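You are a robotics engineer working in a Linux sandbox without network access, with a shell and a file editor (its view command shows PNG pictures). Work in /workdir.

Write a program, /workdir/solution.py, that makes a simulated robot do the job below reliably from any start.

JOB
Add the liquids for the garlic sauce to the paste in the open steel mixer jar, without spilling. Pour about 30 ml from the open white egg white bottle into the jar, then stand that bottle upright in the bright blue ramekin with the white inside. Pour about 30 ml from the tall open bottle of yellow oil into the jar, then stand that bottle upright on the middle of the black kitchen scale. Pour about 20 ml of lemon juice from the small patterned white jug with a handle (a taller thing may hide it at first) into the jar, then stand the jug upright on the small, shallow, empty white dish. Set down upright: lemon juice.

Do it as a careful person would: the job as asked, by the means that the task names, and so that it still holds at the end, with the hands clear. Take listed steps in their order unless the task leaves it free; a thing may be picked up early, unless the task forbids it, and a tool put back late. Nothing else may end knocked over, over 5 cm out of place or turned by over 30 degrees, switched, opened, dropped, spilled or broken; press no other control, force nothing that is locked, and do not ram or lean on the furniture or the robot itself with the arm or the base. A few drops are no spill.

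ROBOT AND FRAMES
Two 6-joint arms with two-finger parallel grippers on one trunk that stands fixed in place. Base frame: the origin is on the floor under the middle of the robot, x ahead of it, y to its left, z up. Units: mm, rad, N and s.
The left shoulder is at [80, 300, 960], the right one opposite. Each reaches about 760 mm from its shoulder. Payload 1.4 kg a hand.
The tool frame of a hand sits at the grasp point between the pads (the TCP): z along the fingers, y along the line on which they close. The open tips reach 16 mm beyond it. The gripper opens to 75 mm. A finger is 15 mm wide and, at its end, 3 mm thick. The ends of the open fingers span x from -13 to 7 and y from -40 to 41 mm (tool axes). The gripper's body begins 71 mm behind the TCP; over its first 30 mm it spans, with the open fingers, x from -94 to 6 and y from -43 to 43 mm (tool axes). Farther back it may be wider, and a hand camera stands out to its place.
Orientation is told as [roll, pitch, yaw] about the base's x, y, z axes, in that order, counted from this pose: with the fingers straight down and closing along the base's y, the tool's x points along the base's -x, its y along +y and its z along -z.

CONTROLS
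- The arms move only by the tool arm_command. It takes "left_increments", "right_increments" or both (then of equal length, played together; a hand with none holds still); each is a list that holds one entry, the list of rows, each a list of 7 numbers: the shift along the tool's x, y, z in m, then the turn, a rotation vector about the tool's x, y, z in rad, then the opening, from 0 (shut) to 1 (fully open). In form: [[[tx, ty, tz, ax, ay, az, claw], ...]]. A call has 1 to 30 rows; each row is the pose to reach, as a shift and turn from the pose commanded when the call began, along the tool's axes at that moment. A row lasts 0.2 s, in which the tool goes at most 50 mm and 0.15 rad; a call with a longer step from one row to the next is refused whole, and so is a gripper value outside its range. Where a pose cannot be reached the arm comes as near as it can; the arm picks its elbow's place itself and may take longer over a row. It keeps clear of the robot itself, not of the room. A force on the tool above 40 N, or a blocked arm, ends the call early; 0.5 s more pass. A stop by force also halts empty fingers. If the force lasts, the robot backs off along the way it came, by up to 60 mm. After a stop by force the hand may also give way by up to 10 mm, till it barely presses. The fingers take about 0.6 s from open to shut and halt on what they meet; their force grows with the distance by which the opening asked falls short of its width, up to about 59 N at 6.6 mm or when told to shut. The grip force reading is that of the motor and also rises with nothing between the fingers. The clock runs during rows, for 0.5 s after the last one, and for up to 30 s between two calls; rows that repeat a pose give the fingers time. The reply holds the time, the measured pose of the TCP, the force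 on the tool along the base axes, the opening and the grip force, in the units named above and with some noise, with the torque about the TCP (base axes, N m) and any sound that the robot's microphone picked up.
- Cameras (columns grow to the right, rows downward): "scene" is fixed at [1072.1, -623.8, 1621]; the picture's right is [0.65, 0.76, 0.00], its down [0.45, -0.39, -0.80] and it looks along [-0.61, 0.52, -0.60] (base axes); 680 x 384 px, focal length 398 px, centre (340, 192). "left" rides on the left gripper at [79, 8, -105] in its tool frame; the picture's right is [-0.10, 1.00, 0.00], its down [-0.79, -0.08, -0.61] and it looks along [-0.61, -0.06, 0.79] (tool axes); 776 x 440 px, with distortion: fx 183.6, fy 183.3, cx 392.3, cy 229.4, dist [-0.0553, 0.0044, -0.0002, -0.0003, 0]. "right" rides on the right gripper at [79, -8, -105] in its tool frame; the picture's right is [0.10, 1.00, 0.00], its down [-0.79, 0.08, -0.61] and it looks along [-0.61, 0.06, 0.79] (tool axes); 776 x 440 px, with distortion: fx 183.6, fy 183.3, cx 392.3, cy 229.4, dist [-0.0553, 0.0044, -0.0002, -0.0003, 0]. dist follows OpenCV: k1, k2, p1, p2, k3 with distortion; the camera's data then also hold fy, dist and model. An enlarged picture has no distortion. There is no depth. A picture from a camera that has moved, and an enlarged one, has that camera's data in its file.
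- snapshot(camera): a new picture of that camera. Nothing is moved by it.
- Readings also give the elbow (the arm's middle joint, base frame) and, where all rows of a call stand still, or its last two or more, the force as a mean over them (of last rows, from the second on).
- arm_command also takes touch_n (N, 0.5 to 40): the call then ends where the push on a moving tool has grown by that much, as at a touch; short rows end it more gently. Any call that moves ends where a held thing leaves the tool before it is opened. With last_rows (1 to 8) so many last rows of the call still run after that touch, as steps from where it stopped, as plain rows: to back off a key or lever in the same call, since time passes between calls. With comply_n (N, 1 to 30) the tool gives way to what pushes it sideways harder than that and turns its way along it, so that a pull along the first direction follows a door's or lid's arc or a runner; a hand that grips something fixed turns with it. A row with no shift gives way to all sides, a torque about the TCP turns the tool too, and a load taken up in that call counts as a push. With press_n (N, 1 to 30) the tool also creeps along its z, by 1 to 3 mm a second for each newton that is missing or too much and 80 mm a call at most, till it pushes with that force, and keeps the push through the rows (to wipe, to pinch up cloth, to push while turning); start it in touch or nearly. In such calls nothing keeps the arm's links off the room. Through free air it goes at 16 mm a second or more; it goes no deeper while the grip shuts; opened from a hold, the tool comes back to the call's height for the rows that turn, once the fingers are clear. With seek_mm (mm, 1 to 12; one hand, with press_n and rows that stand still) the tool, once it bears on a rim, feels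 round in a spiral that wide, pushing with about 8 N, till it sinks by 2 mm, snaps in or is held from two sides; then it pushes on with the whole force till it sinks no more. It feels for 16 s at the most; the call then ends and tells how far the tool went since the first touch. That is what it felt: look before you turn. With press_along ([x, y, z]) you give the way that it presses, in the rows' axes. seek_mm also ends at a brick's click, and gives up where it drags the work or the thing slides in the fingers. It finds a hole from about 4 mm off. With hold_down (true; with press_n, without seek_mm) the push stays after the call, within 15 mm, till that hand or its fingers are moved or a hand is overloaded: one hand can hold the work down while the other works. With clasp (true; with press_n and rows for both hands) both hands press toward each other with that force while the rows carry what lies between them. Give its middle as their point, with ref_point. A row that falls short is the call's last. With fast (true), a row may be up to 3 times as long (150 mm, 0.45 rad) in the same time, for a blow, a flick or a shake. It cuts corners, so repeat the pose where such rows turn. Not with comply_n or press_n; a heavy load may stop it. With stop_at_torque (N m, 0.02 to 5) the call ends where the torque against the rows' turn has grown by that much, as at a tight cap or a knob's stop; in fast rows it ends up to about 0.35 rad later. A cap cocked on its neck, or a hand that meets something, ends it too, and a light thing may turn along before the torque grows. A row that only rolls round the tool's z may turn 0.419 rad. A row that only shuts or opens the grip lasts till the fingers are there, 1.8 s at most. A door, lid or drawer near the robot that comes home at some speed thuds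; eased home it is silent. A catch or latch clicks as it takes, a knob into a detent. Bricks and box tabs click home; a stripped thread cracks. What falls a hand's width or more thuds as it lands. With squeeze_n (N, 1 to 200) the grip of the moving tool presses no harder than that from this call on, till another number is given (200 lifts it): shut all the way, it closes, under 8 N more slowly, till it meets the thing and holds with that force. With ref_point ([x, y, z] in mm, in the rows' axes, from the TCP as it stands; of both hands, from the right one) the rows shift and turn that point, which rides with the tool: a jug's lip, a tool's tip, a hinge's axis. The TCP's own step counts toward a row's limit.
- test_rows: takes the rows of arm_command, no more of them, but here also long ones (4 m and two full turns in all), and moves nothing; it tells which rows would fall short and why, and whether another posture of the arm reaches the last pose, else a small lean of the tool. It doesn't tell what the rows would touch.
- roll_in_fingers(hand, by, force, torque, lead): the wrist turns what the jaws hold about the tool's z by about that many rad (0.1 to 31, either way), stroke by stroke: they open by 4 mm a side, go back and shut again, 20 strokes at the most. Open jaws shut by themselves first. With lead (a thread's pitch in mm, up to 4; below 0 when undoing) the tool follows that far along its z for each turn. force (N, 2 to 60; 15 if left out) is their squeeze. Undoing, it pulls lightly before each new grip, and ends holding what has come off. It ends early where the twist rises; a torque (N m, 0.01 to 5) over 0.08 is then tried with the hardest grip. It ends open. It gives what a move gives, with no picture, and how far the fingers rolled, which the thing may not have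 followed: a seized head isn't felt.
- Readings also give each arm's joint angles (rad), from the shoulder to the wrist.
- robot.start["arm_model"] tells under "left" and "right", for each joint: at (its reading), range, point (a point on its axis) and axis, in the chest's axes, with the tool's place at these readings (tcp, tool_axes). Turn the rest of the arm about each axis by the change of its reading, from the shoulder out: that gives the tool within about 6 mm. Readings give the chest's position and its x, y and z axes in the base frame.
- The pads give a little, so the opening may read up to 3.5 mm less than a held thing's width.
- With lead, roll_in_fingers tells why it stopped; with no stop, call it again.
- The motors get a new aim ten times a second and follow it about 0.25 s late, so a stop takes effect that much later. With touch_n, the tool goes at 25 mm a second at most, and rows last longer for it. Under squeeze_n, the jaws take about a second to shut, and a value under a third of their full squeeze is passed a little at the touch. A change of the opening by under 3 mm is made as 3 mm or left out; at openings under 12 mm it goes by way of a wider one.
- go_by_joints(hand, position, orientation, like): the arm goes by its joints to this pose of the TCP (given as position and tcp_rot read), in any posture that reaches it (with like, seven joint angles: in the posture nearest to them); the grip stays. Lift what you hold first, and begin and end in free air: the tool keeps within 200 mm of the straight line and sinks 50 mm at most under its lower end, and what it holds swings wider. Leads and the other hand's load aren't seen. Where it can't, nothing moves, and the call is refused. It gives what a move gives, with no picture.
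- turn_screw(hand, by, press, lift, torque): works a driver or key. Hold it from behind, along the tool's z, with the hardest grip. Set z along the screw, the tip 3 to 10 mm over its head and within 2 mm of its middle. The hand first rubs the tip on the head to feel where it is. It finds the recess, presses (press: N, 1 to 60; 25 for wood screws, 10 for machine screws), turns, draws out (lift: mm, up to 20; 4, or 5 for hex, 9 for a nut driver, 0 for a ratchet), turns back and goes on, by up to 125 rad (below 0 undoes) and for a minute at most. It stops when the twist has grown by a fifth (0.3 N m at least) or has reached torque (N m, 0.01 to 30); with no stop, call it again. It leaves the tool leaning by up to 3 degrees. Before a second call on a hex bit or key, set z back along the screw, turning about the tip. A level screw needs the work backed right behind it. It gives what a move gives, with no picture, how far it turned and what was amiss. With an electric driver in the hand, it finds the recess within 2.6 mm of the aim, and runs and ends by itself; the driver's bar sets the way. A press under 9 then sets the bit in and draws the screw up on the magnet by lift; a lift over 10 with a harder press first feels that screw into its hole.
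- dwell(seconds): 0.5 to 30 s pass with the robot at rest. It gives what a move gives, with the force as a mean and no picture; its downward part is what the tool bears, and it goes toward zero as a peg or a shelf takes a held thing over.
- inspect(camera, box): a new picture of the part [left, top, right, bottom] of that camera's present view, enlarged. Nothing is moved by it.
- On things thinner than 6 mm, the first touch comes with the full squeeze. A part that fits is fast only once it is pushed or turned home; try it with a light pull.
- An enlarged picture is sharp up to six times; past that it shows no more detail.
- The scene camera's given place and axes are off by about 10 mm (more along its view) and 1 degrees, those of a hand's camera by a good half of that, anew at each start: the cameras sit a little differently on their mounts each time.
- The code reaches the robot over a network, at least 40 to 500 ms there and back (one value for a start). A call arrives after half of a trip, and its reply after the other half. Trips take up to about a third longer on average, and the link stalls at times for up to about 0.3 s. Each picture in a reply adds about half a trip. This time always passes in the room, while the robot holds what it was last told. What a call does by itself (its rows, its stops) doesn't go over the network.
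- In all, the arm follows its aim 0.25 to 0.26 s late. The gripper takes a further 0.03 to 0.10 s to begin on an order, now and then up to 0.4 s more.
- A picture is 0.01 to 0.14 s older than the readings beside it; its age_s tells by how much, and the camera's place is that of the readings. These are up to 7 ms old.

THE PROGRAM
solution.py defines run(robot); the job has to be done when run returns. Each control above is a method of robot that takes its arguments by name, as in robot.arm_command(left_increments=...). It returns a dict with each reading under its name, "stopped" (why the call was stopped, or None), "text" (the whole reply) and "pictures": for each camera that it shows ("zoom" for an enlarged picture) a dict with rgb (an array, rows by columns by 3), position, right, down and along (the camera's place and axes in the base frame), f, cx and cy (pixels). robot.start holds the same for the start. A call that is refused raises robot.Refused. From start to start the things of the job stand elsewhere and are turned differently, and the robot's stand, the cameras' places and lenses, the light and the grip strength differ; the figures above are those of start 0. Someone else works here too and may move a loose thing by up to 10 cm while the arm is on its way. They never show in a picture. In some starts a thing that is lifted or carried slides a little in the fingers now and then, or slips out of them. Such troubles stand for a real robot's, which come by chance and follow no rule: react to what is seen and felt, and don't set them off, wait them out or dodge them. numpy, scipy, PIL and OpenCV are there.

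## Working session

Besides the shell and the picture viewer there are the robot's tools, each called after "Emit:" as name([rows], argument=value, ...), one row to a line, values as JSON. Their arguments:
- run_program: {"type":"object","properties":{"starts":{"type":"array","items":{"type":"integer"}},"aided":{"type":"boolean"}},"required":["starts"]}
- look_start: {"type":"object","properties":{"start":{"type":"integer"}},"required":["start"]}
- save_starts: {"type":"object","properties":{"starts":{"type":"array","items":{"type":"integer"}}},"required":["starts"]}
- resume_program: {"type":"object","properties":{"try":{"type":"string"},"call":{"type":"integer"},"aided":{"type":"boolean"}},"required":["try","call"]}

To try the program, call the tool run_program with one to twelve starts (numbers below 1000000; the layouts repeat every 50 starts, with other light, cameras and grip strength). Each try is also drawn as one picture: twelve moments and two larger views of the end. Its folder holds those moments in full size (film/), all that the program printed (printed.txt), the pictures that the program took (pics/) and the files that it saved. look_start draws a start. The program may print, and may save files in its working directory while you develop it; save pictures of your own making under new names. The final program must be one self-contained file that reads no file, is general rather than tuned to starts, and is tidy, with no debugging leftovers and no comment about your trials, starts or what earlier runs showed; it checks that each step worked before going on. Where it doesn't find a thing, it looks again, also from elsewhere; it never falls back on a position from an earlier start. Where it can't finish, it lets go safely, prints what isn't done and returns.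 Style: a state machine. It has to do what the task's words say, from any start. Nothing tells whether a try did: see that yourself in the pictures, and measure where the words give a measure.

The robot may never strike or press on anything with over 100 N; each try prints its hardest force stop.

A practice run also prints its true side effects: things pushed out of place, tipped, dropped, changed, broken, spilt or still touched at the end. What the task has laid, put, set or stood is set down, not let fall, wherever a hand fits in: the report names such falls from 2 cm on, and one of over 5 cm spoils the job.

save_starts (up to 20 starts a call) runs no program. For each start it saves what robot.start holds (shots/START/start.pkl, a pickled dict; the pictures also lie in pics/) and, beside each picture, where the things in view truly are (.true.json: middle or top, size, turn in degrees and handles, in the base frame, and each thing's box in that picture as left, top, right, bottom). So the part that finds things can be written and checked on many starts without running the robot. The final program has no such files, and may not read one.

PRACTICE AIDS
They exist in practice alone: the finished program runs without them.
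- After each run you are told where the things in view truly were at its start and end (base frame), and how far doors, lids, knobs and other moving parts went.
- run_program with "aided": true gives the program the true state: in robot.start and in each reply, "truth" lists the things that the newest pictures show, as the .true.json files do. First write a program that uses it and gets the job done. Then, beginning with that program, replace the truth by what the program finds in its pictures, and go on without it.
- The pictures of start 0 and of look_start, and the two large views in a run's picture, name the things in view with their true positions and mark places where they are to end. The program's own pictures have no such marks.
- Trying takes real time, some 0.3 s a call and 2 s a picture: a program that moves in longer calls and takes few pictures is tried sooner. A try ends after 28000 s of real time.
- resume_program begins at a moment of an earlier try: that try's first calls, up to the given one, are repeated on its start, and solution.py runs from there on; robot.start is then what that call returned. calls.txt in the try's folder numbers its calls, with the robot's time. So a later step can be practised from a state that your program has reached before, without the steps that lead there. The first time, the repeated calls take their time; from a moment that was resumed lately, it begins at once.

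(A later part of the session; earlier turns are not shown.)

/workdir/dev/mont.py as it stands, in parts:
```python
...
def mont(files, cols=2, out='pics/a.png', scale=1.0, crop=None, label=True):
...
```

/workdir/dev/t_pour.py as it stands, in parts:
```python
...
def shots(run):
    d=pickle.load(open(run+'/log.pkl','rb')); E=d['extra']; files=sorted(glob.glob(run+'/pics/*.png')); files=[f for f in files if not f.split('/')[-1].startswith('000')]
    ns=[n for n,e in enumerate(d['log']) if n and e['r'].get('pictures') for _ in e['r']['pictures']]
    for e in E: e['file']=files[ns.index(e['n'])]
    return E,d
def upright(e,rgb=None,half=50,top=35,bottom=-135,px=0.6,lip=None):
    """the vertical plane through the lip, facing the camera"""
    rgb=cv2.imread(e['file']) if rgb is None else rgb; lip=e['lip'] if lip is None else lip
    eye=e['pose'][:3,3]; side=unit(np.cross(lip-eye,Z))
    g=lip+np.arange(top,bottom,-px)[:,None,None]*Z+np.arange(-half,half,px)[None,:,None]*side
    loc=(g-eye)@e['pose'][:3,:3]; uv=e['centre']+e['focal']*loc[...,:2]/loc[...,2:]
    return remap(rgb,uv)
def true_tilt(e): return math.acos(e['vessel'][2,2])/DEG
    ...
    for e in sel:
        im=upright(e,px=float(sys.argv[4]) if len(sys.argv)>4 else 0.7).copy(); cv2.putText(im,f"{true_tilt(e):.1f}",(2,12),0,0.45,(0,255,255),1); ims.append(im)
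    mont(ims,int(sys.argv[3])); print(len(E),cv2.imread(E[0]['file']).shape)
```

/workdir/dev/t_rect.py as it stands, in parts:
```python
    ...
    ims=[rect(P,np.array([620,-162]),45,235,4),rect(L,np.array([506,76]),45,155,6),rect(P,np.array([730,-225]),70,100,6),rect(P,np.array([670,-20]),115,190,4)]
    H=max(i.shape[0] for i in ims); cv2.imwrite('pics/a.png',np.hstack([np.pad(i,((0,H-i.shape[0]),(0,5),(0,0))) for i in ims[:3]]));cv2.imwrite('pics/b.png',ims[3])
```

```bash
cd /workdir && grep -A14 -E " grip .* 6[457] " runs/019_start0/notes.txt | head -9; python3 - <<'E'
import sys; sys.path.insert(0,'dev')
from t_pour import *
rows=[]
for r,sl in (('019_start1',slice(6,24)),('019_start7',slice(6,24)),('019_start9',slice(2,20))):
    E,d=shots('runs/'+r); ims=[]
    for e in E[sl]:
        im=upright(e,half=36,top=15,bottom=-125,px=0.55).copy(); cv2.putText(im,f"{true_tilt(e):.1f}",(2,12),0,0.45,(0,255,255),1); ims.append(im)
    ims=ims[-12:] if r!='019_start9' else ims[-13:-1]
    rows+=ims; print(r,[round(e['t'],1) for e in E[sl]])
mont(rows,12)
mont(sorted(glob.glob('runs/019_*/w*.png')),6,'pics/b.png',label=False,scale=0.7)
E
```

```text
 41 grip -24.65 7.44 65 23
 43 sight jug 0.47 1.00 [-3.  -4.8  1.7  0.1 -0.2  1.8]
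 43 STATE reach_in 79.70
 46 sight jug 0.49 0.71 [ 5.6 -6.9 -1.2 -0.  -0.1  5.2]
 49 STATE close 87.00
 52 held 0.60 0.47 [ 2.8 -0.1  3.5  0.2 -5.1 -1.6] 1.78 52.30
 52 STATE carry_to_goal 91.20
53    STOPPED stopped in row 5 (right hand): the held thing left the tool; the commanded pose is now the measured one
Traceback (most recent call last):
019_start1 [106.0, 106.0, 107.4, 107.4, 108.4, 108.4, 109.4, 109.4, 110.4, 110.4, 111.4, 111.4, 113.2, 114.8, 116.5, 118.2, 119.9, 121.8]
019_start7 [108.9, 108.9, 110.2, 110.2, 111.5, 111.5, 112.9, 112.9, 114.2, 114.2, 115.5, 115.5, 117.5, 119.4, 121.3, 123.2, 125.1, 126.9]
019_start9 [142.4, 142.4, 144.0, 144.0, 145.6, 145.6, 147.2, 147.2, 148.8, 148.8, 150.4, 150.4, 152.4, 154.2, 156.1, 157.9, 159.7, 161.7]
```

View /workdir/pics/a.png

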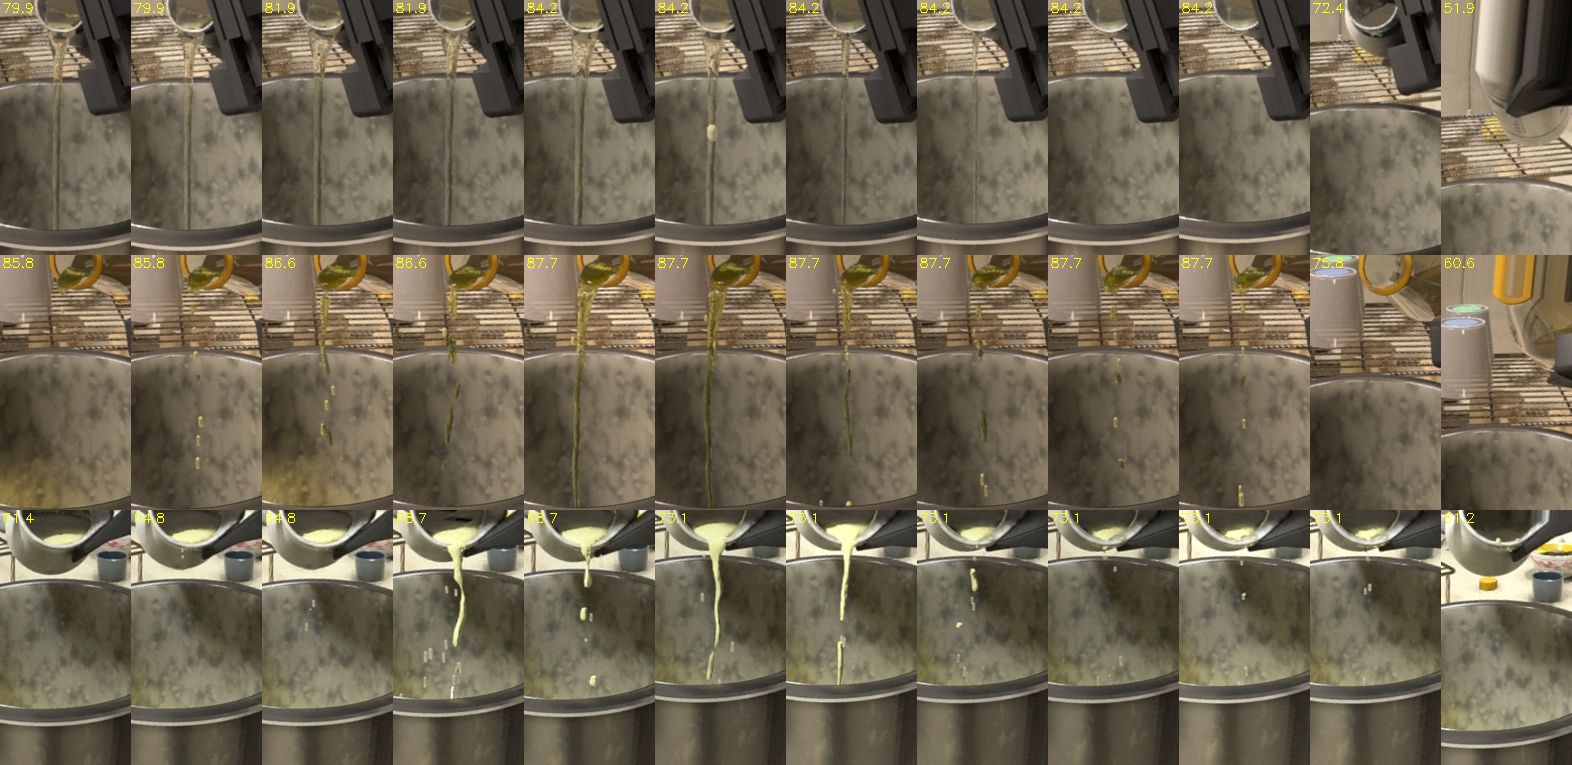

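View /workdir/pics/b.png

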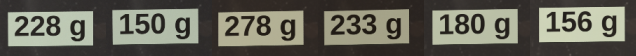

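```bash
cd /workdir && ls runs/019_start0/pics | grep png | tail -4; python3 - <<'E'
import sys; sys.path.insert(0,'dev')
from util import *
fs=sorted(glob.glob('runs/019_start0/pics/*.png'))[-2:]
mont([cv2.imread(f)[::-1,::-1][100:400,230:560].copy() for f in fs]+[cv2.resize(cv2.imread(sorted(glob.glob('runs/019_start0/film/*'))[-1]),None,fx=.75,fy=.75)],3,scale=1.3)
L=pickle.load(open('runs/019_start0/log.pkl','rb'))['log']
for e in L[44:]:
    r=e['r']; t=[x for x in r.get('truth') or [] if 'jug' in x['name']]
    print(e['name'],r.get('t'),r.get('right_position'),r.get('right_gripper_width'),r.get('right_finger_force'),[(x['centre'],x['yaw'],x['foot_top_z']) for x in t], r.get('sound'))
E
```

```text
048_right.png
051_right.png
054_right.png
062_right.png
arm_command 81.5 [667.1, -218.4, 1004.1] 74.8 0.0 [([730.0, -225.0, 940.0], -90.0, [900.0, 980.0])] None
arm_command 83.7 [724.0, -212.9, 992.0] 74.8 0.1 [([743.0, -229.0, 940.0], -55.0, [900.0, 980.0])] None
snapshot None None None None [([743.0, -229.0, 940.0], -55.0, [900.0, 980.0])] None
arm_command 85.0 [727.0, -218.0, 974.7] 74.8 0.1 [([744.0, -229.0, 940.0], -54.0, [900.0, 980.0])] None
arm_command 86.2 [728.6, -219.4, 977.5] 74.8 0.1 [([744.0, -229.0, 940.0], -54.0, [900.0, 980.0])] None
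arm_command 87.0 [727.9, -219.2, 976.2] 74.8 0.0 [([744.0, -229.0, 940.0], -54.0, [900.0, 980.0])] None
arm_command 88.8 [727.9, -219.2, 976.0] 52.3 58.6 [([744.0, -229.0, 940.0], -53.0, [900.0, 980.0])] None
arm_command 91.2 [716.3, -220.7, 1012.1] 52.3 58.8 [([733.0, -230.0, 975.0], -53.0, [935.0, 1015.0])] None
snapshot None None None None [([733.0, -230.0, 975.0], -53.0, [935.0, 1015.0])] None
arm_command 93.5 [681.7, -258.5, 1090.3] 0.0 40.1 [([730.0, -220.0, 940.0], -41.0, [900.0, 980.0])] None
```

View /workdir/pics/a.png

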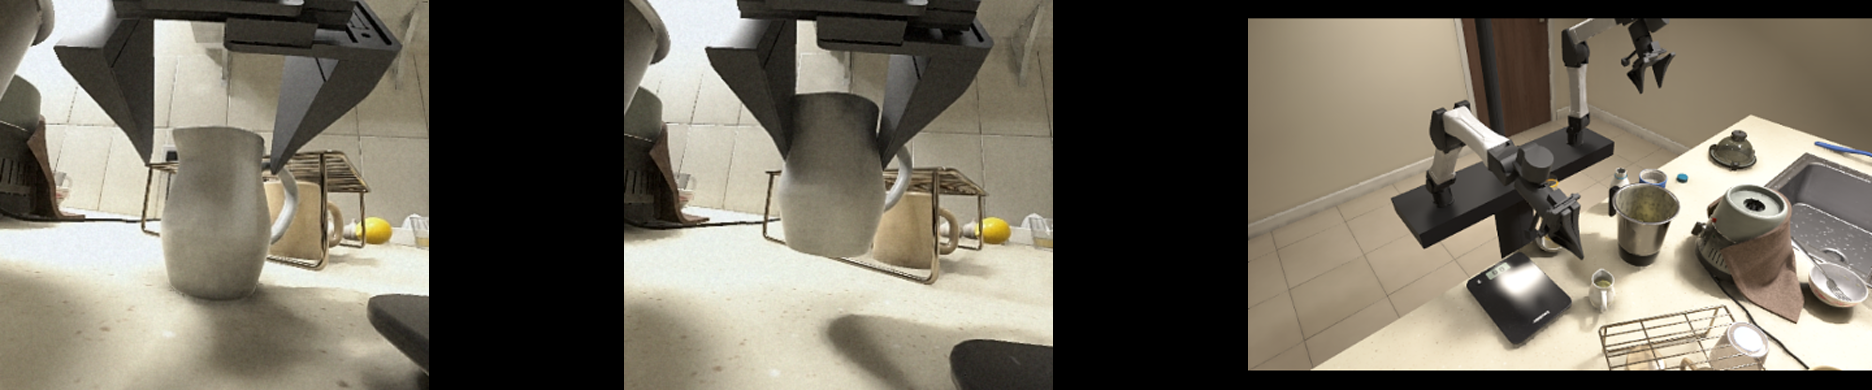

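```bash
cd /workdir
grep held runs/019_start9/notes.txt | tail -4; python3 - <<'E'
import sys; sys.path.insert(0,'dev')
from t_pour import *
rows=[]
for r,ref,sl in (('019_start1',4,slice(7,23)),('019_start7',7,slice(9,22)),('019_start9',4,slice(6,18))):
    E,d=shots('runs/'+r); ims=[]; lip=E[12]['lip']
    f=lambda e:np.log(upright(e,half=26,top=-25,bottom=-130,px=0.5,lip=lip).astype(np.float32)+24)
    B=f(E[ref])
    for e in E[sl]:
        D=f(e)-B; D=cv2.GaussianBlur(D,(0,0),0.8)
        from scipy.ndimage import median_filter
        D=D-median_filter(D,(1,51,1))
        im=np.clip(128+D*600,0,255).astype(np.uint8); cv2.putText(im,f"{true_tilt(e):.1f}",(2,12),0,0.45,(0,255,255),1); ims.append(im)
    rows+=ims+[ims[0]*0]*(16-len(ims))
mont(rows,16)
E
```

```text
 84 held 0.54 0.87 [ 0.3 -0.9 -0.3 -0.9 -0.3  0.6] 1.71 49.60
 86 held 0.60 0.88 [-0.8 -0.8  0.4  0.4 -0.7 -2.2] 0.79 49.60
121 held 0.58 0.89 [ 0.2  0.6 -0.4  0.9 -0.1  0.5] 2.27 49.60
124 held 0.57 0.87 [0.6 0.2 0.  0.3 0.8 0.3] 1.41 49.60
```

View /workdir/pics/a.png

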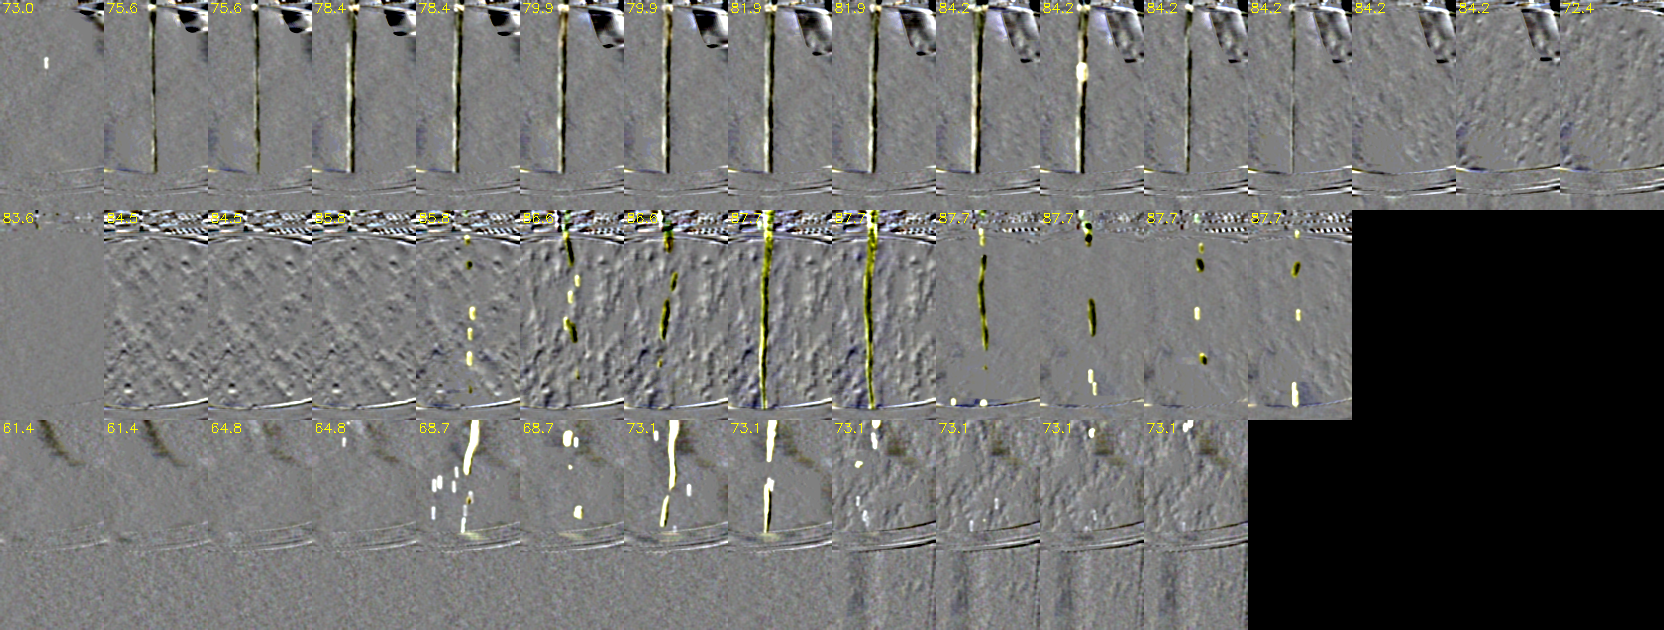

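```bash
cd /workdir && ls && wc -l src/*.py dev/*.py
```

```text
dev
pics
runs
shots
solution.py
src
start0
   155 src/10_geometry.py
   140 src/20_shapes.py
    35 src/25_robot_shape.py
   240 src/30_vision.py
    90 src/35_search.py
   176 src/40_world.py
   157 src/50_rig.py
   251 src/60_plan.py
   192 src/80_job.py
     4 dev/build.py
    24 dev/data.py
    49 dev/expt.py
    39 dev/harness.py
    73 dev/kin.py
    22 dev/mont.py
   129 dev/rig.py
    31 dev/run014.py
  1436 dev/sol.py
    48 dev/t_cal.py
    35 dev/t_cal2.py
    16 dev/t_cal3.py
    21 dev/t_cal4.py
    20 dev/t_cal5.py
    17 dev/t_col.py
    14 dev/t_fing.py
    10 dev/t_fing2.py
    21 dev/t_fit.py
    18 dev/t_grip.py
     9 dev/t_log.py
    48 dev/t_manh.py
    28 dev/t_plan.py
    21 dev/t_pour.py
    17 dev/t_prof.py
    25 dev/t_rect.py
    38 dev/t_res.py
    22 dev/t_sag.py
    15 dev/t_search.py
    22 dev/t_show.py
     7 dev/t_v.py
    12 dev/t_views.py
    13 dev/t_watch.py
    29 dev/util.py
    12 dev/views.py
  3781 total
```

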